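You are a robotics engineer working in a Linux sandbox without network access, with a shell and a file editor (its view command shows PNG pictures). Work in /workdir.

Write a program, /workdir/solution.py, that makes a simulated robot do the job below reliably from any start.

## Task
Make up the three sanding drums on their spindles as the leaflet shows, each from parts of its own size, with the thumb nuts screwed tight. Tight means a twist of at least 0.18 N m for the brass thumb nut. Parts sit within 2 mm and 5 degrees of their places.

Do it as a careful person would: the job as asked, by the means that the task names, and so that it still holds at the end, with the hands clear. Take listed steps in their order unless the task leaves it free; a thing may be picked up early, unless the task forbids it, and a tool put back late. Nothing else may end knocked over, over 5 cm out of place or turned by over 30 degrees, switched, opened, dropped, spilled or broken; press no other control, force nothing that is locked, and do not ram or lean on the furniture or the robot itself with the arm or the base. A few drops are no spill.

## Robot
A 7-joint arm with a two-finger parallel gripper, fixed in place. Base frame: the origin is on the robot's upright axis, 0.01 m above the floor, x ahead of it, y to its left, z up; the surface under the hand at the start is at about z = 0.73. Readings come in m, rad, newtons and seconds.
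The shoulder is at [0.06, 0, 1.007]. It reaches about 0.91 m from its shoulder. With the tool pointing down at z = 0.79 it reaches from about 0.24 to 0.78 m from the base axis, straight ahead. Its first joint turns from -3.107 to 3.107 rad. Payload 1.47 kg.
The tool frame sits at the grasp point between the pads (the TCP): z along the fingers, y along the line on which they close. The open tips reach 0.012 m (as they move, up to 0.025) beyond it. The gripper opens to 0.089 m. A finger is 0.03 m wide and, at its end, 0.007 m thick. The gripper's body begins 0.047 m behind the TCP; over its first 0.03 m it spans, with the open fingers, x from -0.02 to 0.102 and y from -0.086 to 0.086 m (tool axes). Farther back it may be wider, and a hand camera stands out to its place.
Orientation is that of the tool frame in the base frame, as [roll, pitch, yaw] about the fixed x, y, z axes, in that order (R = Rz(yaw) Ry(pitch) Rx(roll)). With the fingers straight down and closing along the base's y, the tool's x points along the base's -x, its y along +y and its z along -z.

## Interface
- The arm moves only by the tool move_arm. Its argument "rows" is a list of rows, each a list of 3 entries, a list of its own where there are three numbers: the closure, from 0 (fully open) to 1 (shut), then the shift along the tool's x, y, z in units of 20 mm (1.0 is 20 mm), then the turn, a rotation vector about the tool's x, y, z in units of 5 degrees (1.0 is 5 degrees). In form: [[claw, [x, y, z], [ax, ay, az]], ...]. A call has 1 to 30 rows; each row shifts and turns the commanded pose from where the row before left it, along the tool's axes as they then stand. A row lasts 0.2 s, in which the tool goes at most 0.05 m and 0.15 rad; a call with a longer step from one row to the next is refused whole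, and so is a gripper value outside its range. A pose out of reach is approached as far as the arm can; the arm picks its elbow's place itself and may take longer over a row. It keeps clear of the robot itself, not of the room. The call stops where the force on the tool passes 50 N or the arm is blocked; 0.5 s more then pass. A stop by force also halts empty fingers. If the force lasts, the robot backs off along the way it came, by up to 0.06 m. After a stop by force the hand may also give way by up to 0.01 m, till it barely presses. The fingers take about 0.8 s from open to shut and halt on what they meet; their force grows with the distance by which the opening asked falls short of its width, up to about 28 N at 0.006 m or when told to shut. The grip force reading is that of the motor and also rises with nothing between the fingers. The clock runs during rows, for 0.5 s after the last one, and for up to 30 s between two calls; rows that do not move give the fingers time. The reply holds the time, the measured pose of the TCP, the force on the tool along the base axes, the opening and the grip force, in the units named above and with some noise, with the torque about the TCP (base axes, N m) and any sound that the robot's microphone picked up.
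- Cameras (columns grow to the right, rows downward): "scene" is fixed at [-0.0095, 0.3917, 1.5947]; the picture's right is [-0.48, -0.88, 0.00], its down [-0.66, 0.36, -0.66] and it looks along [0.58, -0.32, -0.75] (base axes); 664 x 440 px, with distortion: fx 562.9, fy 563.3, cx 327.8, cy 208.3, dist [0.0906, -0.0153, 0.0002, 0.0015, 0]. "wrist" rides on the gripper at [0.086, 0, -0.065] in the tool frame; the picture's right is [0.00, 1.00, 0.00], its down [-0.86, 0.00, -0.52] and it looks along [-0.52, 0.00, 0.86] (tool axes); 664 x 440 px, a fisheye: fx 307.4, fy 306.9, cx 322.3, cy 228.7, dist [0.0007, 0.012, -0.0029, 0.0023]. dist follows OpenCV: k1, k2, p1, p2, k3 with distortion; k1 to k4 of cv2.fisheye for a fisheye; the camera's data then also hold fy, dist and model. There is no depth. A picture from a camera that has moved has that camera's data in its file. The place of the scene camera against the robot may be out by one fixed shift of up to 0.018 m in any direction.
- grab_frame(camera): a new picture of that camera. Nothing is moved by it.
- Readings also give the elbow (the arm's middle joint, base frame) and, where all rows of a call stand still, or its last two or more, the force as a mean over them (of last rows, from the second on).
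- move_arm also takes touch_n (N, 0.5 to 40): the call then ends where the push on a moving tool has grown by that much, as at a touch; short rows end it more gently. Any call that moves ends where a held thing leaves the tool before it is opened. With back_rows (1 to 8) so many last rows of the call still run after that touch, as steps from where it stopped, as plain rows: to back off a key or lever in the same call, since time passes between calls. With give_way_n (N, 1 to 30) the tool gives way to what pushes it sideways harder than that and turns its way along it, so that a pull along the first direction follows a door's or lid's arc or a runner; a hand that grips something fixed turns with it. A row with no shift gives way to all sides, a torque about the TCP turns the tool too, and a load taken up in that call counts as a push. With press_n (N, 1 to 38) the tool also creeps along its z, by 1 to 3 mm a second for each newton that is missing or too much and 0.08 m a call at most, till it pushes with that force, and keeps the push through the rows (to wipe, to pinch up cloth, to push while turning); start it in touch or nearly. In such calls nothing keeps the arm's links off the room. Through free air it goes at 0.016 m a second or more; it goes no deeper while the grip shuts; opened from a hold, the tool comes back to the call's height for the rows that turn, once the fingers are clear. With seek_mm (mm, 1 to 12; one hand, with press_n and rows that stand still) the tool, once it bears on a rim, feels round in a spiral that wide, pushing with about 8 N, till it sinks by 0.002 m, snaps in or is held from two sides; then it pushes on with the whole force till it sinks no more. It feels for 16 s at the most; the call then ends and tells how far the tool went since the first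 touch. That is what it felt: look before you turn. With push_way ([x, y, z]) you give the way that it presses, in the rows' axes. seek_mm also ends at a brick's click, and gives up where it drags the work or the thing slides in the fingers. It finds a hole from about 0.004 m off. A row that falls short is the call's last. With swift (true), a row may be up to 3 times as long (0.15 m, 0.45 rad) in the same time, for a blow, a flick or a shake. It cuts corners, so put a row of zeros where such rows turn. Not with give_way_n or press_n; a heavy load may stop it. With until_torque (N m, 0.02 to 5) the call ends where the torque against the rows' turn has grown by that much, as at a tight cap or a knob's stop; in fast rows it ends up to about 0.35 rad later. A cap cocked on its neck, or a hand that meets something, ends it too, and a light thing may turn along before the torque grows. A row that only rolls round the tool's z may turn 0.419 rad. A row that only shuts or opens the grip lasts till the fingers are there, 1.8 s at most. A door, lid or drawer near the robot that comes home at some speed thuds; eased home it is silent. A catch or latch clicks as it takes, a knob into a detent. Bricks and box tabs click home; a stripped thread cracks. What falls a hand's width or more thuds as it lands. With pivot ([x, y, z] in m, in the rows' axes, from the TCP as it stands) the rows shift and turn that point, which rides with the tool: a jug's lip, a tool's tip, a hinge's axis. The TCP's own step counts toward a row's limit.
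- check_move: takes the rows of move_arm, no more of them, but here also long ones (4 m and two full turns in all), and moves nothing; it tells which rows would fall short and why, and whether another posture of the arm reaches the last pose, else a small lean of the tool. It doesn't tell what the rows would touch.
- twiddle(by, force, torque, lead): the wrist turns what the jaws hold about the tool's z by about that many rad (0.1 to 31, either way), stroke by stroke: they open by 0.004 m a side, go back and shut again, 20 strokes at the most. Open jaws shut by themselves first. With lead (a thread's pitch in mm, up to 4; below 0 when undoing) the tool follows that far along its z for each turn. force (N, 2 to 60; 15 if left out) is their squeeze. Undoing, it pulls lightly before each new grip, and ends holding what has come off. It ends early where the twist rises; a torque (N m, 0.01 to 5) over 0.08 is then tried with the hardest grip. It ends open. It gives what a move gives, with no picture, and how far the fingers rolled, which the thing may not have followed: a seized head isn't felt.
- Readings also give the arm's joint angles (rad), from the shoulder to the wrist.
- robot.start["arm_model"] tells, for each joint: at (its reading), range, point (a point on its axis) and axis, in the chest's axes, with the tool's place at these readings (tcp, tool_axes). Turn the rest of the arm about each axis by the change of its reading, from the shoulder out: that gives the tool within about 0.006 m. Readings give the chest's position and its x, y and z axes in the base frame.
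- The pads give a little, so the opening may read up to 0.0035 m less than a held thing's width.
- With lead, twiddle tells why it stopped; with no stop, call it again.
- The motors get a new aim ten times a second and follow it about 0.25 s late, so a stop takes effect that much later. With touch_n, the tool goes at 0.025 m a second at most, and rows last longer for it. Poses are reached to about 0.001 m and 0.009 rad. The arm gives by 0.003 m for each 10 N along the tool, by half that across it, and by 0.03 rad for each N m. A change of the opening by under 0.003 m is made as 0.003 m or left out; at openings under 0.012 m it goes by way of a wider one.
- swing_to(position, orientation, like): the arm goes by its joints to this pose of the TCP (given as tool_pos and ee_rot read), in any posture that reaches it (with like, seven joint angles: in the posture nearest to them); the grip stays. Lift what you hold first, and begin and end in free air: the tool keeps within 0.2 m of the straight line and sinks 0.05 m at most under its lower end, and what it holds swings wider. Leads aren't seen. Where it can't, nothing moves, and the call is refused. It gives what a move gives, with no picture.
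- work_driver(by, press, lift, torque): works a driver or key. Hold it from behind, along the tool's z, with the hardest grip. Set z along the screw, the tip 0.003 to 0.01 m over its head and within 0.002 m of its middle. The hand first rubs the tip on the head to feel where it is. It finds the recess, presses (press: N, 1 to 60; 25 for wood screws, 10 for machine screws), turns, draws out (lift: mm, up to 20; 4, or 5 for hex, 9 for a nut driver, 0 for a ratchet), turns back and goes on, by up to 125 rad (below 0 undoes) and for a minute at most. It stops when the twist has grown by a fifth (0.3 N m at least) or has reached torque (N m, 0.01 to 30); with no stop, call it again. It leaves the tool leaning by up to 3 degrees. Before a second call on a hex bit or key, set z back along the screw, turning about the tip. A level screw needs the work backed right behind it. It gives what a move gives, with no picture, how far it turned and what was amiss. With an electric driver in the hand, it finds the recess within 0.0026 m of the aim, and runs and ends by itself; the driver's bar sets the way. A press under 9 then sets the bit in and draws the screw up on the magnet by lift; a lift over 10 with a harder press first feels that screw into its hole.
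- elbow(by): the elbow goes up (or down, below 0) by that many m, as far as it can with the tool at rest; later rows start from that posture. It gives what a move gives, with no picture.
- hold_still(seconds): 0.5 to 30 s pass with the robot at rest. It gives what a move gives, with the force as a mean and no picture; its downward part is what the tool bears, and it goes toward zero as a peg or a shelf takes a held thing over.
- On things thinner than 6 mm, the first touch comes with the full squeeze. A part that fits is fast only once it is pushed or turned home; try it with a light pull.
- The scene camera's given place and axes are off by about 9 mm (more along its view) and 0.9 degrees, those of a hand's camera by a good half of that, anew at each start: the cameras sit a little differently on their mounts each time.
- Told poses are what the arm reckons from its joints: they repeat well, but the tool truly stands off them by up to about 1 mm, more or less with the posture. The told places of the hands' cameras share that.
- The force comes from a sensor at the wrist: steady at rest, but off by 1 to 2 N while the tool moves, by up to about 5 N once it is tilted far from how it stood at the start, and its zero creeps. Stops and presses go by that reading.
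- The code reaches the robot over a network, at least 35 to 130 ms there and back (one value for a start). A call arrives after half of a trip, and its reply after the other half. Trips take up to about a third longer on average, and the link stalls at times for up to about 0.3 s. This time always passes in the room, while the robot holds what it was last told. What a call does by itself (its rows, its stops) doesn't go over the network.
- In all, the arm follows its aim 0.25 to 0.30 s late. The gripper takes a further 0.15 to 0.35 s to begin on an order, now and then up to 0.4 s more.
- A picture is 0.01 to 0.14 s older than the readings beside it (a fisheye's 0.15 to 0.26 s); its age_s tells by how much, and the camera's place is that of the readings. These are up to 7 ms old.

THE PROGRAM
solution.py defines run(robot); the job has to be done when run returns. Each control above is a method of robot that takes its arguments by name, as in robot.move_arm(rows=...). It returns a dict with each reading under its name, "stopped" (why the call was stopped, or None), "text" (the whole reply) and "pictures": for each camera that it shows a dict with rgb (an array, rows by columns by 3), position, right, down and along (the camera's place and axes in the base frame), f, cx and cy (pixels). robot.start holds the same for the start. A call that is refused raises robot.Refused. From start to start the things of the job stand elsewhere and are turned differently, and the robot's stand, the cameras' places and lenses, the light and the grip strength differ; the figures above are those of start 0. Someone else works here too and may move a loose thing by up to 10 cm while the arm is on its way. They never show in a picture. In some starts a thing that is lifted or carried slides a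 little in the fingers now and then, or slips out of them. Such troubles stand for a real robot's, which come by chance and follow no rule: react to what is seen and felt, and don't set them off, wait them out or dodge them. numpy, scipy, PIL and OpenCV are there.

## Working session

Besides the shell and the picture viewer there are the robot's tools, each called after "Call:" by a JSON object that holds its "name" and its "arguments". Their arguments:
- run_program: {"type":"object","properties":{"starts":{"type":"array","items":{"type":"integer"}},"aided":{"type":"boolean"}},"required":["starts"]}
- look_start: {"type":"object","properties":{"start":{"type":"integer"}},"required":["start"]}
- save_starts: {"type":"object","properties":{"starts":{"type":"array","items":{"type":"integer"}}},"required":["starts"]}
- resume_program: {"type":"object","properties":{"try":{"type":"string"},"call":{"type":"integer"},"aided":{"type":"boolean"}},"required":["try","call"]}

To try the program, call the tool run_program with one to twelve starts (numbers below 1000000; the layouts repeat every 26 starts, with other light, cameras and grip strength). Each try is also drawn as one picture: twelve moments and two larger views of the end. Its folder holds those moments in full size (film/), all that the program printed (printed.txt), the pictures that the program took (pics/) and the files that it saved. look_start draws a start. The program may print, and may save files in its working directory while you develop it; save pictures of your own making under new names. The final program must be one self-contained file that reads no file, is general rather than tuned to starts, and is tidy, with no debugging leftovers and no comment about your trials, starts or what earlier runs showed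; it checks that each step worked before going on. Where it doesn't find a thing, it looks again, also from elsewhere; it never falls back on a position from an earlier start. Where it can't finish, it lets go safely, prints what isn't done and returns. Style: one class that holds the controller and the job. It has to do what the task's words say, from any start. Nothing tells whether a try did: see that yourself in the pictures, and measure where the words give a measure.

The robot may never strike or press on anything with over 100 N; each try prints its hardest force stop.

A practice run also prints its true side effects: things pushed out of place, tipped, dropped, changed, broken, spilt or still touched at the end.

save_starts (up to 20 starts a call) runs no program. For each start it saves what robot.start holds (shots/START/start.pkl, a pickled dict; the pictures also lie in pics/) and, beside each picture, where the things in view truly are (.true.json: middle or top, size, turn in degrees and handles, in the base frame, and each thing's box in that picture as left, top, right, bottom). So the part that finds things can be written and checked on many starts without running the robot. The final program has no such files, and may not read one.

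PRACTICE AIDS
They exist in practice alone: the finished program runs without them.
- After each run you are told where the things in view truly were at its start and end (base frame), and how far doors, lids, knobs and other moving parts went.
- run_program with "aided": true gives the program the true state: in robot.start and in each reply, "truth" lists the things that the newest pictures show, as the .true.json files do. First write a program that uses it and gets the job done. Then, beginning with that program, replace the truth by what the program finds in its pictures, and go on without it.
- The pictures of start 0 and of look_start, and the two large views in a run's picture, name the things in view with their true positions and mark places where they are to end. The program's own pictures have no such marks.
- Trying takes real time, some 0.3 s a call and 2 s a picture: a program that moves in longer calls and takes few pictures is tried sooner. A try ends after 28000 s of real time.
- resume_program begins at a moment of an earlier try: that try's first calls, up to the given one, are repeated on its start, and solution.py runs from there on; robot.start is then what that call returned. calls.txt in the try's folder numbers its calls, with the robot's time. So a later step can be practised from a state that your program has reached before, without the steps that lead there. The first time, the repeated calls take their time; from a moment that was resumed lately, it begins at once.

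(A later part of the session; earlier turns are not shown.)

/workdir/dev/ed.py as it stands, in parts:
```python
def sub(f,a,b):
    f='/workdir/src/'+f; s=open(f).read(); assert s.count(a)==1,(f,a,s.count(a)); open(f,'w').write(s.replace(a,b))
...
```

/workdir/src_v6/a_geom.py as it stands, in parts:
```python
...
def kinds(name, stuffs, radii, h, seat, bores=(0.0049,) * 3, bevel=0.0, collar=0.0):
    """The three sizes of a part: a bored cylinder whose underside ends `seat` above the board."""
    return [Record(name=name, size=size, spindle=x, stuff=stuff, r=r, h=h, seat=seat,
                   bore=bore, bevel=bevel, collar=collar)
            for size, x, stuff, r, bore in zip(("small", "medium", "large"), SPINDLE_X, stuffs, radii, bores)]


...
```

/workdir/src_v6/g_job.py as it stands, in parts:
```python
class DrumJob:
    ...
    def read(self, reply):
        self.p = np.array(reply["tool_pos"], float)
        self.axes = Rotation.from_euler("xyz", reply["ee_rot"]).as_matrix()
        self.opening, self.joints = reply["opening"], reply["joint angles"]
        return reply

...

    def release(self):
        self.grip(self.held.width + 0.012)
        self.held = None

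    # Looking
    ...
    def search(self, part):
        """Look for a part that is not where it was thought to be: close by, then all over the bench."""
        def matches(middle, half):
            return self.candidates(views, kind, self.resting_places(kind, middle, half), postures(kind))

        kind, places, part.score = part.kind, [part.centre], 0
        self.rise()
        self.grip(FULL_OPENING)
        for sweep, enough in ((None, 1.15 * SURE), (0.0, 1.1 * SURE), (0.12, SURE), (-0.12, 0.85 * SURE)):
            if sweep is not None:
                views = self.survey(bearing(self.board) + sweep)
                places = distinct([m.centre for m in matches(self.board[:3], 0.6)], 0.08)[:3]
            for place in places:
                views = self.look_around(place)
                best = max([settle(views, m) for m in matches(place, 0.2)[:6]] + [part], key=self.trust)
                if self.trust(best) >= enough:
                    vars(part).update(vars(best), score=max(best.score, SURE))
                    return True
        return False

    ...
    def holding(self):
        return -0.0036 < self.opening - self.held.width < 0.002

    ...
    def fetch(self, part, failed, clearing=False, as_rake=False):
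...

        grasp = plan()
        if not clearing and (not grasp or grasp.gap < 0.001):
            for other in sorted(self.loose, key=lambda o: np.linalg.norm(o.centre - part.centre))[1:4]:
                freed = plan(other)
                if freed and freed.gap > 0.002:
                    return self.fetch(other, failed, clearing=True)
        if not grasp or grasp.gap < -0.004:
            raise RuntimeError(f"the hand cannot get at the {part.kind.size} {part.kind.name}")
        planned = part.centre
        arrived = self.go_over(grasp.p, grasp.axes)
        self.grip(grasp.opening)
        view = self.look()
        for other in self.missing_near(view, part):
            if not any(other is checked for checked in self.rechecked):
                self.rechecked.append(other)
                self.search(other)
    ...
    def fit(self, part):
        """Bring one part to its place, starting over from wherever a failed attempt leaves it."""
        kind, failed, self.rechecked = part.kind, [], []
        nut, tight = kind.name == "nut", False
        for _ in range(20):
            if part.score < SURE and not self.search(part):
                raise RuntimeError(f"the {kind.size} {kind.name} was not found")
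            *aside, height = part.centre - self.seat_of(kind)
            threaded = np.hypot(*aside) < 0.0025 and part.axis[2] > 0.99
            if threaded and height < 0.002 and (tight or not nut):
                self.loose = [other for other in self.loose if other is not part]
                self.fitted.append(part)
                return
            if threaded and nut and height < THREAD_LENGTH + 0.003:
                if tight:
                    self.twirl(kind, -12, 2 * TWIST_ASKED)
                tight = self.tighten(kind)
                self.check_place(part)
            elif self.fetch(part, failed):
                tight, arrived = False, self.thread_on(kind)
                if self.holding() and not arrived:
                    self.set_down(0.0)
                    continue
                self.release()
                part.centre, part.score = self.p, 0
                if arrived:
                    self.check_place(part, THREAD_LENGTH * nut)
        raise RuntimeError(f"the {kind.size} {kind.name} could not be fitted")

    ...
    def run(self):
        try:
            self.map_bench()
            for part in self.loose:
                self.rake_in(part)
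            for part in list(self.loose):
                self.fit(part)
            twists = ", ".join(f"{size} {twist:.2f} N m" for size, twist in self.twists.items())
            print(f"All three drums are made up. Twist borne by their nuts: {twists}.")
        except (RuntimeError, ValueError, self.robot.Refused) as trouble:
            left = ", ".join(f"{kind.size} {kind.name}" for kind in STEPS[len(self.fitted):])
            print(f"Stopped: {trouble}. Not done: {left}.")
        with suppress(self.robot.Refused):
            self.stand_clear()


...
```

```bash
cd /workdir && python3 - <<'EOF'
exec(open('dev/ed.py').read())
sub('a_geom.py','''Record(name=name, size=size, spindle=x, stuff=stuff, r=r, h=h, seat=seat,
''','''Record(name=name, size=size, title=f"{size} {name}", spindle=x, stuff=stuff, r=r, h=h, seat=seat,
''')
s=open('src/g_job.py').read()
s=s.replace('f"{kind.size} {kind.name}" for kind','kind.title for kind').replace('{kind.size} {kind.name}','{kind.title}').replace('{part.kind.size} {part.kind.name}','{part.kind.title}')
open('src/g_job.py','w').write(s)
sub('g_job.py','''    def release(self):
''','''    def release(self):
        if not self.holding():
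            print(f"The {self.held.part.kind.title} has slipped from the fingers.")
''')
sub('g_job.py','''        kind, places, part.score = part.kind, [part.centre], 0
''','''        kind, places, part.score = part.kind, [part.centre], 0
        print(f"Looking again for the {kind.title}.")
''')
sub('g_job.py','''                if self.holding() and not arrived:
''','''                if self.holding() and not arrived:
                    print(f"The {kind.title} did not go on; it is set down and taken anew.")
''')
EOF
cat src/*.py > solution.py && awk 'length>120' solution.py; python3 -c "import solution"; diff solution_v6.py solution.py; cat src/b_vision.py src/c_board.py src/d_like.py src/e_parts.py
```

```text
37c37
<     return [Record(name=name, size=size, spindle=x, stuff=stuff, r=r, h=h, seat=seat,
---
>     return [Record(name=name, size=size, title=f"{size} {name}", spindle=x, stuff=stuff, r=r, h=h, seat=seat,
949a950,951
>         if not self.holding():
>             print(f"The {self.held.part.kind.title} has slipped from the fingers.")
1107a1110
>         print(f"Looking again for the {kind.title}.")
1199c1202
<             raise RuntimeError(f"the hand cannot get at the {part.kind.size} {part.kind.name}")
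---
>             raise RuntimeError(f"the hand cannot get at the {part.kind.title}")
1334c1337
<                 raise RuntimeError(f"the {kind.size} {kind.name} was not found")
---
>                 raise RuntimeError(f"the {kind.title} was not found")
1348a1352
>                     print(f"The {kind.title} did not go on; it is set down and taken anew.")
1355c1359
<         raise RuntimeError(f"the {kind.size} {kind.name} could not be fitted")
---
>         raise RuntimeError(f"the {kind.title} could not be fitted")
1375c1379
<             left = ", ".join(f"{kind.size} {kind.name}" for kind in STEPS[len(self.fitted):])
---
>             left = ", ".join(kind.title for kind in STEPS[len(self.fitted):])


def hand_boxes(opening):
    """The hand as boxes in the tool frame: ((x0, x1), (y0, y1), (z0, z1)), fingers first."""
    t, y = tip_reach(opening), opening / 2
    finger = [((-0.015, 0.015), (y, y + 0.007), (t - 0.018, t)),
              ((-0.016, 0.016), (y, y + 0.013), (t - 0.042, t - 0.016)),
              ((-0.016, 0.016), (y, y + 0.024), (t - 0.052, t - 0.033)),
              ((-0.016, 0.016), (y, y + 0.035), (t - 0.062, t - 0.046)),
              ((-0.016, 0.016), (y, y + 0.045), (-0.100, t - 0.055))]
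    other = [(x, (-b, -a), z) for x, (a, b), z in finger]
    body = [((-0.021, 0.021), (-0.052, 0.052), (-0.080, -0.047)),
            ((-0.060, 0.042), (-0.058, 0.058), (-0.160, -0.080)),
            ((0.066, 0.108), (-0.021, 0.021), (-0.100, -0.055)),
            ((0.040, 0.080), (-0.010, 0.010), (-0.130, -0.085)),
            ((-0.045, 0.045), (-0.045, 0.045), (-0.300, -0.160))]
    return np.array(finger + other + body)


def mask_hand(view, margin):
    """Mark the pixels that lie in the lens's circle and are not hidden by the hand."""
    rows, cols = view.rgb.shape[:2]
    hidden = np.ones((rows, cols), np.uint8)
    cv2.circle(hidden, (cols // 2, rows // 2), cols // 2 - 6, 0, -1)
    hand = np.zeros_like(hidden)
    for box in hand_boxes(view.opening)[:11]:
        corners = np.stack(np.meshgrid(*[np.linspace(a, b, 3) for a, b in box]), -1).reshape(-1, 3)
        uv = project(view, view.tool_p + corners @ view.tool_axes.T)
        cv2.fillConvexPoly(hand, cv2.convexHull(np.round(uv).astype(np.int32)), 1)
    hidden |= cv2.dilate(hand, np.ones((2 * margin + 1, 2 * margin + 1), np.uint8))
    hidden[:3] = hidden[-3:] = 1
    view.clear = 1 - hidden


# Pictures and outlines

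def circle(centre, u, v, r, angles):
    """Points on a circle with their tangents and outward directions, shape (n, 3, 3)."""
    c, s = np.cos(angles)[:, None], np.sin(angles)[:, None]
    return np.stack([centre + r * (c * u + s * v), c * v - s * u, c * u + s * v], 1)


def line(a, b, outward, n):
    t = (np.arange(n)[:, None] + 0.5) / n
    return np.stack([a + t * (b - a), np.tile(unit(b - a), (n, 1)), np.tile(outward, (n, 1))], 1)


def rectangle(centre, u, v, half_u, half_v, n_u, n_v):
    sides = [line(centre + s * half_v * v - half_u * u, centre + s * half_v * v + half_u * u, s * v, n_u)
             for s in (-1, 1)]
    ends = [line(centre + s * half_u * u - half_v * v, centre + s * half_u * u + half_v * v, s * u, n_v)
            for s in (-1, 1)]
    return np.concatenate(sides + ends)


def image_normals(view, contour):
    """Where a contour lies in a picture, and its outward normals there."""
    points = contour[:, 0]
    uv = project(view, points)
    along = unit(project(view, points + 1e-4 * contour[:, 1]) - uv)
    normal = np.stack([-along[:, 1], along[:, 0]], -1)
    outward = project(view, points + 1e-4 * contour[:, 2]) - uv
    return uv, normal * np.where((normal * outward).sum(1) < 0, -1, 1)[:, None]


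def find_edges(view, contour, reach, inside=None, rising=None):
    """Look across a contour for the sharpest change of colour, or fall of the map `inside`.

    At the points for which `rising` holds a mix of red, green and blue, only its rise outward counts.
    Gives the edge pixels, the normals, which points are in view and which have an edge.
    """
    uv, normal = image_normals(view, contour)
    steps = np.arange(-reach - 1.0, reach + 1.01, 0.5)
    across = uv[:, None] + steps[:, None] * normal[:, None]
    seen = sample(view.clear, across, cv2.INTER_NEAREST).all(1)
    if inside is None:
        profile = sample(view.light, across, cv2.INTER_CUBIC)
        change = profile[:, 2:] - profile[:, :-2]
        grey = change.mean(2, keepdims=True)
        slope = np.linalg.norm(grey + 2.0 * (change - grey), axis=2)
        floor = 0.006 + 0.08 * profile.mean((1, 2))
        if rising is not None:
            slope = np.where(rising.any(1)[:, None], (change * rising[:, None]).sum(2), slope)
    else:
        profile = sample(inside, across)
        slope, floor = profile[:, :-2] - profile[:, 2:], 0.1
    best = slope.argmax(1)
    at = np.clip(best, 1, slope.shape[1] - 2)
    a, b, c = (slope[np.arange(len(at)), at + k] for k in (-1, 0, 1))
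    shift = steps[at + 1] + 0.25 * (c - a) / np.maximum(2 * b - a - c, 1e-6)
    return uv + shift[:, None] * normal, normal, seen, seen & (best == at) & (b > floor)


def ramp(x, low, high):
    return np.clip((x - low) / (high - low), 0, 1).astype(np.float32)


def table_colour(rgb):
    """The colour of the grey table: that of the most common tint in the picture."""
    pixels = cv2.blur(rgb, (5, 5))[::4, ::4].reshape(-1, 3).astype(np.float32)
    pixels = pixels[pixels.mean(1) > 0.6 * np.percentile(pixels.mean(1), 70)] + 1
    tint = np.log(pixels[:, [0, 2]] / pixels[:, 1:2])
    greyish = tint[:, 0] - tint[:, 1] < np.percentile(tint[:, 0] - tint[:, 1], 15) + 0.12
    return np.median(pixels[greyish], 0)


def balanced(view, gamma=1.0):
    """The picture, slightly smoothed, in units of the table's colour."""
    return cv2.GaussianBlur((view.rgb / view.grey) ** gamma, (0, 0), 0.7)


def make_view(picture, tool_p, tool_axes, opening, mount, margin):
    axes = np.array([picture["right"], picture["down"], picture["along"]], float).T
    view = Record(rgb=np.ascontiguousarray(picture["rgb"], np.uint8),
                  told_p=np.array(picture["position"], float),
                  told_axes=Rotation.from_matrix(axes).as_matrix(),
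                  focal=np.array([picture["f"], picture["fy"]], float),
                  centre=np.array([picture["cx"], picture["cy"]], float),
                  dist=np.array(picture["dist"], float),
                  tool_p=tool_p, tool_axes=tool_axes, opening=opening, stuff=None, grain=None)
    view.grey = table_colour(view.rgb)
    view.light = balanced(view, 2.2)
    aim_view(view, mount)
    mask_hand(view, margin)
    return view


def robust_fit(residual, x, prior, sigma, scale, rounds=3):
    """Gauss-Newton on pixel residuals with soft rejection of outliers and a prior on x."""
    for _ in range(rounds):
        r = residual(x)
        jacobian = np.stack([(residual(x + step) - r) / 1e-6 for step in np.eye(len(x)) * 1e-6], 1)
        weight = 1 / (1 + (r / scale) ** 2) ** 2 / 0.5 ** 2
        normal = jacobian.T @ (jacobian * weight[:, None]) + np.diag(sigma ** -2.0)
        x = x - np.linalg.solve(normal, jacobian.T @ (weight * r) + (x - prior) / sigma ** 2)
    return x


def plane_grid(centre, half, step):
    """Points of a level square around `centre`; rows run along x and columns along y."""
    g = np.arange(-round(half / step), round(half / step) + 1) * step
    return centre + np.stack(np.meshgrid(g, g, [0.0], indexing="ij"), -1)[:, :, 0]


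# Finding the board, and calibrating the camera on it

def board_frame(pose):
    """Origin (on top, in line with the spindles) and axes (x to the large end, y to the back)."""
    return np.array(pose[:3]), turn([0, 0, pose[3]])


def wood_outline(eye):
    """The outline of the board's bare wood behind its label, in its own frame, as seen from `eye`."""
    x, y, _ = np.eye(3)
    front, back = LABEL_MIDDLE + LABEL_HALF[1], BOARD_MIDDLE + BOARD_HALF[1]
    outline = rectangle((front + back) / 2 * y, x, y, BOARD_HALF[0], (back - front) / 2, 16, 8)
    wall_shows = ((outline[:, 2] * (eye - outline[:, 0])).sum(1) > 0) & (outline[:, 2, 1] >= 0)
    outline[wall_shows, 0, 2] -= BOARD_HEIGHT
    return outline


def board_contour(eye):
    """Edges of the board in its own frame, as seen from `eye`: rim, label, screws, spindles."""
    x, y, z = np.eye(3)
    edges = [rectangle(BOARD_MIDDLE * y, x, y, *BOARD_HALF, 16, 8),
             rectangle(LABEL_MIDDLE * y, x, y, *LABEL_HALF, 24, 3)]
    angles = np.arange(10) * np.pi / 5
    edges += [circle(a * x + b * y, x, y, 0.0038, angles) for a in (-0.133, 0.133) for b in (0.0329, -0.0251)]
    for foot in np.outer(SPINDLE_X, x):
        across = np.cross(z, unit((eye - foot) * [1, 1, 0]))
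        edges += [line(foot + s * SPINDLE_RADIUS + 0.006 * z, foot + s * SPINDLE_RADIUS + 0.072 * z, s, 12)
                  for s in (across, -across)]
        edges.append(circle(foot + SPINDLE_HEIGHT * z, x, y, 0.00295, angles))
    return np.concatenate(edges)


def placed(contour, origin, axes):
    out = contour @ axes.T
    out[:, 0] += origin
    return out


def spot_board(view, height):
    """The best match of a wooden board with a label along its front: score and pose."""
    step = 0.004
    grid = plane_grid(np.array([view.p[0], view.p[1], height]), 0.5, step)
    uv = project(view, grid)
    wood = (2 * sample(likeness(view, "wood"), uv) - 1) * sample(view.clear, uv)
    patch = plane_grid(np.zeros(3), 0.18, step)
    best = (-1.0, None)
    for yaw in np.radians(np.arange(-200, 20, 2.0)):
        local = patch @ turn([0, 0, yaw])
        x, y = np.abs(local[..., 0]), local[..., 1]
        outside = np.maximum(x - BOARD_HALF[0], np.abs(y - BOARD_MIDDLE) - BOARD_HALF[1])
        top = (outside < 0) & (y > -0.037)
        around = (outside > 0) & (outside < 0.016) | (x < 0.14) & (np.abs(y + 0.045) < 0.008)
        kernel = (top / top.sum() - around / around.sum()).astype(np.float32) / 2
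        score = cv2.filter2D(wood, -1, kernel, borderType=cv2.BORDER_CONSTANT)
        at = np.unravel_index(score.argmax(), score.shape)
        if score[at] > best[0]:
            best = (score[at], np.append(grid[at], yaw))
    return best


def calibrate(views, pose):
    """Fit the board's pose and the camera's error on its mount to many pictures of the board.

    The fit goes from coarse to fine, and only at the last may each picture's place sway a little.
    """
    def residual(x):
        origin, axes = board_frame(x)
        errors = []
        for view, (points, uv, normal, _), sway in zip(views, found, x[10:].reshape(-1, 3)):
            aim_view(view, x[4:10])
            errors.append(((project(view, origin + sway + points @ axes.T) - uv) * normal).sum(1))
        return np.concatenate(errors)

    x = prior = np.concatenate([pose, np.zeros(6 + 3 * len(views))])
    for reach in (24, 16, 10, 6, 4, 4, 3, 2, 2):
        coarse, found = reach > 4, []
        origin, axes = board_frame(x)
        for view, sway in zip(views, x[10:].reshape(-1, 3)):
            aim_view(view, x[4:10])
            contour = (wood_outline if coarse else board_contour)((view.p - origin) @ axes)
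            uv, normal, seen, good = find_edges(view, placed(contour, origin + sway, axes), reach,
                                                likeness(view, "wood") if coarse else None)
            found.append((contour[good, 0], uv[good], normal[good], seen.sum()))
        sigma = [0.05, 0.05, 0.02, 0.2] + [0.006] * 3 + [0.01] * 3 + [2e-4 if reach < 4 else 1e-5] * (len(x) - 10)
        x = robust_fit(residual, x, prior, np.array(sigma), reach * (0.6 if coarse else 0.3))
    agreement = (np.abs(residual(x)) < 0.5).sum() / max(sum(f[3] for f in found), 1)
    return x[:4], x[4:10], agreement


# Finding the parts

def likeness(view, stuff):
    """A map from 0 to 1 of how much each pixel looks like that stuff; a picture keeps only its latest map."""
    if stuff != view.stuff:
        tones = cv2.split(balanced(view))
        r, g, b = (np.log(tone + 0.06) for tone in tones)
        red, yellow, light = r - g, g - b, sum(tones) / 3
        view.stuff, view.map = stuff, {
            "wood": lambda: ramp(red + yellow, 0.2, 0.35) * ramp(red, 0.0, 0.1),
            "green": lambda: ramp(-red, 0.07, 0.16) * ramp(yellow, -0.05, 0.03),
            "rubber": lambda: (ramp(light, 0.68, 0.42) * (0.5 + 0.5 * ramp(light, 0.5, 0.28))
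                               * ramp(np.hypot(red - 0.03, yellow), 0.22, 0.13)),
            "yellow": lambda: ramp(yellow, 0.3, 0.42) * ramp(red, -0.08, 0.0),
            "red": lambda: ramp(red, 0.27, 0.38) * ramp(red - yellow, 0.05, 0.15),
            "blue": lambda: ramp(-red - yellow, 0.12, 0.24) * ramp(-yellow, 0.04, 0.12),
            "steel": lambda: ramp(-yellow, 0.015, 0.045) * ramp(light, 0.5, 0.65),
            "paper": lambda: ramp(light, 1.05, 1.25) * ramp(np.hypot(red, yellow), 0.16, 0.1),
            "table": lambda: ramp(np.hypot(red, yellow), 0.07, 0.04) * ramp(light, 0.55, 0.7),
            "mirror": lambda: ramp(np.hypot(red, yellow), 0.28, 0.18) * ramp(light, 0.3, 0.45),
            "hole": lambda: ramp(cv2.cornerMinEigenVal(g, 11), 0.0002, 0.0008),
        }[stuff]()
    return view.map


def ring_score(view, rings):
    """For rings of points: how well edges of any colour bend along them."""
    if view.grain is None:
        tone = balanced(view)
        square = ((cv2.Sobel(tone, -1, 1, 0) + 1j * cv2.Sobel(tone, -1, 0, 1)) ** 2).mean(2)
        soft = cv2.GaussianBlur(np.dstack([square.real, square.imag, np.abs(square)]), (0, 0), 1.3)
        view.grain = soft[..., :2] / (soft[..., 2:] + 0.004)
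    uv = project(view, rings)
    along = (unit(np.roll(uv, 1, 1) - np.roll(uv, -1, 1)) @ [1, 1j]) ** 2
    return (sample(view.grain, uv) @ [1, -1j] * (along.mean(1, keepdims=True) - along)).real.mean(1)


def facing(eye, centres, axes, r):
    """Frames of cylinders turned to the eye: the axis, the side that faces it, the third
    direction, and half the angle of the wall that is in sight."""
    to_eye = eye - centres
    axes = axes * np.where((to_eye * axes).sum(-1, keepdims=True) < 0, -1, 1)
    aside = to_eye - (to_eye * axes).sum(-1, keepdims=True) * axes
    half = np.arccos(np.minimum(r / (np.linalg.norm(aside, axis=-1) + 1e-9), 1))
    return axes, unit(aside), np.cross(axes, unit(aside)), half


def stuff_of(kind, axis):
    """What a part looks like: steel that lies aslant takes on the colours around it."""
    return "mirror" if kind.stuff == "steel" and axis[2] < 0.98 else kind.stuff


def colour_score(view, kind, centres, axes):
    """For many poses of a part: how well it fills a patch of its colour, and how much that counts."""
    a, u, v, half = (q[:, None] for q in facing(view.p, centres, axes, kind.r))
    centres, stuff = centres[:, None], stuff_of(kind, axes[0])
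    sight = unit(view.p - centres)
    pad = 0.001 + 2 * np.linalg.norm(view.p - centres, axis=2, keepdims=True) / view.focal[0]

    def spokes(angles):
        return np.cos(angles)[..., None] * u + np.sin(angles)[..., None] * v

    def mean_at(points, weights):
        uv = project(view, points)
        seen = weights * sample(view.clear, uv, cv2.INTER_NEAREST)
        total = seen.sum(1) + 1e-12
        return (seen * sample(likeness(view, stuff), uv)).sum(1) / total, total

    fan = spokes(half * np.linspace(-0.7, 0.7, 5))
    round_about = spokes((np.arange(12)[None] + 0.5) * np.pi / 6)
    steep = np.abs((sight * a).sum(2))
    wall = 2 * kind.r * kind.h * np.sqrt(1 - np.minimum(steep, 1) ** 2) * np.sin(half)
    face = np.pi * kind.r ** 2 * steep
    points = [centres + kind.r * fan + z * kind.h * a for z in (-0.25, 0, 0.25)]
    weights = [np.repeat(wall / 15, 15, 1)]
    if kind.name != "sleeve":
        points.append(centres + kind.h / 2 * a + (0.65 * kind.r + 0.35 * kind.bore) * round_about)
        weights.append(np.repeat(face / 12, 12, 1))
    inside, area = mean_at(np.concatenate(points, 1), np.concatenate(weights, 1))
    near = (round_about * u).sum(2, keepdims=True) > np.cos(half)[..., None]
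    rim = centres + kind.r * round_about + np.where(near, -0.5, 0.5) * kind.h * a
    outward = unit(np.cross(np.cross(a, round_about), sight))
    around = [rim + pad * outward] + [centres + s * (kind.r + pad) * v + z * kind.h * a
                                      for s in (-1, 1) for z in (-0.2, 0.2)]
    outside, _ = mean_at(np.concatenate(around, 1), 1.0)
    score = inside - outside
    if stuff == "mirror":
        score = inside * sum(share * ring_score(view, centres + kind.h / 2 * a + r * round_about)
                             for share, r in ((0.7, kind.r), (0.3, kind.bore)))
    shown = wall if kind.name == "sleeve" else wall + face
    return score, ramp(area / (shown[:, 0] + 1e-9), 0.3, 0.7) * ramp(shown / (wall + face), 0.1, 0.3)[:, 0]


def joint_score(views, kind, centres, axes):
    """The colour score over several pictures; near ones count most."""
    total = count = 0
    for view in views:
        score, weight = colour_score(view, kind, centres, axes)
        weight = weight * unit(view.p - centres)[:, 2] ** (4 if len(views) > 1 else 0)
        total, count = total + score * weight, count + weight
    return total / (count + 0.05)


def part_contour(eye, kind, centre, axis):
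    """The edges of a part that an eye sees, and the colour that rises across those of a sleeve's buff rim."""
    a, u, v, half = facing(eye, centre, axis, kind.r)
    top, foot = (centre + s * (kind.h / 2 - kind.bevel) * a for s in (1, -1))
    near, far = np.linspace(-half, half, 24), np.linspace(half, 2 * np.pi - half, 32)
    wall = kind.h * np.linalg.norm(np.cross(unit(eye - centre), a)) / np.linalg.norm(eye - centre)
    thin = kind.name == "washer"
    edges, rim, rising = [], [], []
    if kind.name == "sleeve":
        rim.append(circle(top, u, v, kind.bore, far))
        rising += [[2.2, 0.0, -2.0]] * len(far)
    else:
        hole = np.linspace(-1.7, 1.7, 10) if thin else np.arange(16) * np.pi / 8
        mouth = top + kind.collar * a * (a @ axis < 0)
        edges += [circle(top, u, v, kind.r - 0.0004 * (kind.name == "nut"), far), circle(mouth, u, v, kind.bore, hole)]
    if kind.collar and abs(unit(eye - centre) @ axis) < 0.5:
        end = centre - (kind.h / 2 + kind.collar) * axis
        edges.append(circle(end, u, v, COLLAR_RADIUS, (far if a @ axis < 0 else near)[4:-4]))
    if half > 0:
        edges.append(circle(top if thin else foot, u, v, kind.r, near))
    if half > 0 and wall > 0.02 and not thin:
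        side = [np.cos(half) * u + s * np.sin(half) * v for s in (-1, 1)]
        edges += [line(foot + kind.r * s, top + kind.r * s, s, int(1 + kind.h / 0.004)) for s in side]
        if kind.name == "sleeve":
            rim.append(circle(top, u, v, kind.r - 0.0003, 0.8 * near) * [[1], [1], [-1]])
            rising += [[0.6, 0.6, 0.6]] * len(near)
        else:
            edges.append(circle(top, u, v, kind.r, 0.7 * near[::2]))
    contour = np.concatenate(rim + edges)
    return contour, np.array(rising + [[0.0] * 3] * (len(contour) - len(rising)))


def fit_part(views, kind, centre, axis, give, frame=np.eye(3), reaches=(4, 3, 2)):
    """Fit a part's pose to its edges; `give` is the doubt about its shift and turn in `frame`.

    Gives the centre, the axis and the share of its outline that lies on edges.
    """
    def pose(x):
        swing = frame @ x[3:]
        return centre + frame @ x[:3], turn(swing - (swing @ axis) * axis)

    def residual(x):
        origin, axes = pose(x)
        return np.concatenate([((project(view, origin + points @ axes.T) - uv) * normal).sum(1)
                               for view, points, uv, normal, _ in found])

    x = np.zeros(6)
    for reach in reaches:
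        found = []
        origin, axes = pose(x)
        for view in views:
            contour, rising = part_contour((view.p - origin) @ axes, kind, np.zeros(3), axis)
            uv, normal, seen, good = find_edges(view, placed(contour, origin, axes), reach, rising=rising)
            found.append((view, contour[good, 0], uv[good], normal[good], seen.sum()))
        x = robust_fit(residual, x, np.zeros(6), np.maximum(give, 1e-6), 0.4 * reach)
    origin, axes = pose(x)
    pixels = max(0.8, 0.0005 * views[0].focal[0] / np.linalg.norm(views[0].p - origin))
    return origin, axes @ axis, (np.abs(residual(x)) < pixels).sum() / max(sum(f[4] for f in found), 30)


def search_part(views, kind, centres, axes, count):
    """The best matches of a part among the given poses, each refined by its edges."""
    vote = count_seen = 0
    stuff, aside = ("hole", 0.0) if stuff_of(kind, axes[0]) == "mirror" else (kind.stuff, 0.7 * kind.r)
    for view in views:
        uv = project(view, centres + aside * unit((view.p - centres) * [1, 1, 0]))
        seen = sample(view.clear, uv, cv2.INTER_NEAREST)
        near = cv2.dilate(likeness(view, stuff), np.ones((5, 5), np.uint8))
        vote, count_seen = vote + seen * sample(near, uv), count_seen + seen
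    centres = centres[vote > 0.3 * np.maximum(count_seen, 1)]
    if not len(centres):
        return []
    centres, axes = np.repeat(centres, len(axes), 0), np.tile(axes, (len(centres), 1))
    scores = np.concatenate([joint_score(views, kind, centres[k:k + BATCH], axes[k:k + BATCH])
                             for k in range(0, len(centres), BATCH)])
    matches = []
    while len(matches) < count and scores.max() > 0.25:
        centre, axis = centres[scores.argmax()], axes[scores.argmax()]
        scores[np.linalg.norm(centres - centre, axis=1) < 1.6 * kind.r] = -1
        fine = plane_grid(centre, 0.003, 0.00075).reshape(-1, 3)
        centre = fine[joint_score(views, kind, fine, axis[None]).argmax()]
        close = [v for v in views if sample(v.clear, project(v, centre), cv2.INTER_NEAREST)] or views
        close = sorted(close, key=lambda v: np.linalg.norm(v.p - centre))[:4]
        centre, axis, edges = fit_part(close, kind, centre, axis, np.array([0.003, 0.003, 0, 0, 0, 0.2]))
        colour = joint_score(views, kind, centre[None], axis[None])[0]
        matches.append(Record(kind=kind, centre=centre, axis=axis, edges=edges, colour=colour,
                              score=edges + colour))
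    return sorted(matches, key=lambda m: -m.score)


def leans(axis):
    return 0.12 < abs(axis[2]) < 0.996


def settle(views, match):
    """Refine a match in all its freedoms, for a part that may lean on something."""
    kind, give = match.kind, np.array([0.004] * 3 + [0.3] * 3)
    centre, axis, edges = max((fit_part(views, kind, match.centre, match.axis, give, reaches=reaches)
                               for reaches in ((3, 3, 2, 2, 2), (6, 4, 3, 2))), key=lambda fit: fit[2])
    if edges < match.edges + 0.08 or not leans(axis):
        return match
    return Record(kind=kind, centre=centre, axis=-axis if axis[2] < 0 and not kind.collar else axis, edges=edges,
                  score=edges + joint_score(views, kind, centre[None], axis[None])[0])


def confirm(view, part):
    """Whether a picture shows the part close to where it should be; if so, refines its place."""
    give = np.array([0.003, 0.003, 0, 0, 0, 0.1])
    centre, axis, edges = max((fit_part([view], part.kind, part.centre, part.axis, give, reaches=reaches)
                               for reaches in ((3, 2, 2), (7, 4, 3, 2))), key=lambda fit: fit[2])
    colour = colour_score(view, part.kind, centre[None], axis[None])[0][0]
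    there = edges > 0.6 or edges > 0.35 and edges + colour > 0.75
    if there:
        part.centre, part.axis = centre, axis
    return there


def pose_in_hand(view, kind, centre, axis):
    """Where a held part is in the tool frame: as given, unless the picture shows that it has slid or swung."""
    def fit(shift, swing, give, reaches=(6, 4, 3, 2)):
        tool = view.tool_axes
        found, pointing, edges = fit_part([view], kind, view.tool_p + tool @ (centre + shift),
                                          tool @ turn([0, swing, 0]) @ axis, np.array(give), tool, reaches)
        return Record(edges=edges, centre=(found - view.tool_p) @ tool * [1, 0, 1], axis=pointing @ tool)

    best = fit(0, 0, [0.0001, 0.0005, 0.0001, 0, 0, 0], (3, 2))
    slid = [fit([0, 0, d], 0, [0.0001, 0.0005, 0.003, 0, 0, 0]) for d in np.arange(-2, 5) * 0.003]
    swung = [fit([d, 0, d], swing, [0.002, 0.0005, 0.002, 0, 0.08, 0])
             for d in np.arange(-4, 5) * 0.0016 for swing in (-0.3, -0.15, 0, 0.15, 0.3)]
    for fits in (slid, swung):
        best = max([best] + [f for f in fits if f.edges > best.edges + 0.3], key=lambda f: f.edges)
        best.edges = max(f.edges for f in fits + [best])
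    return best.centre, best.axis
```

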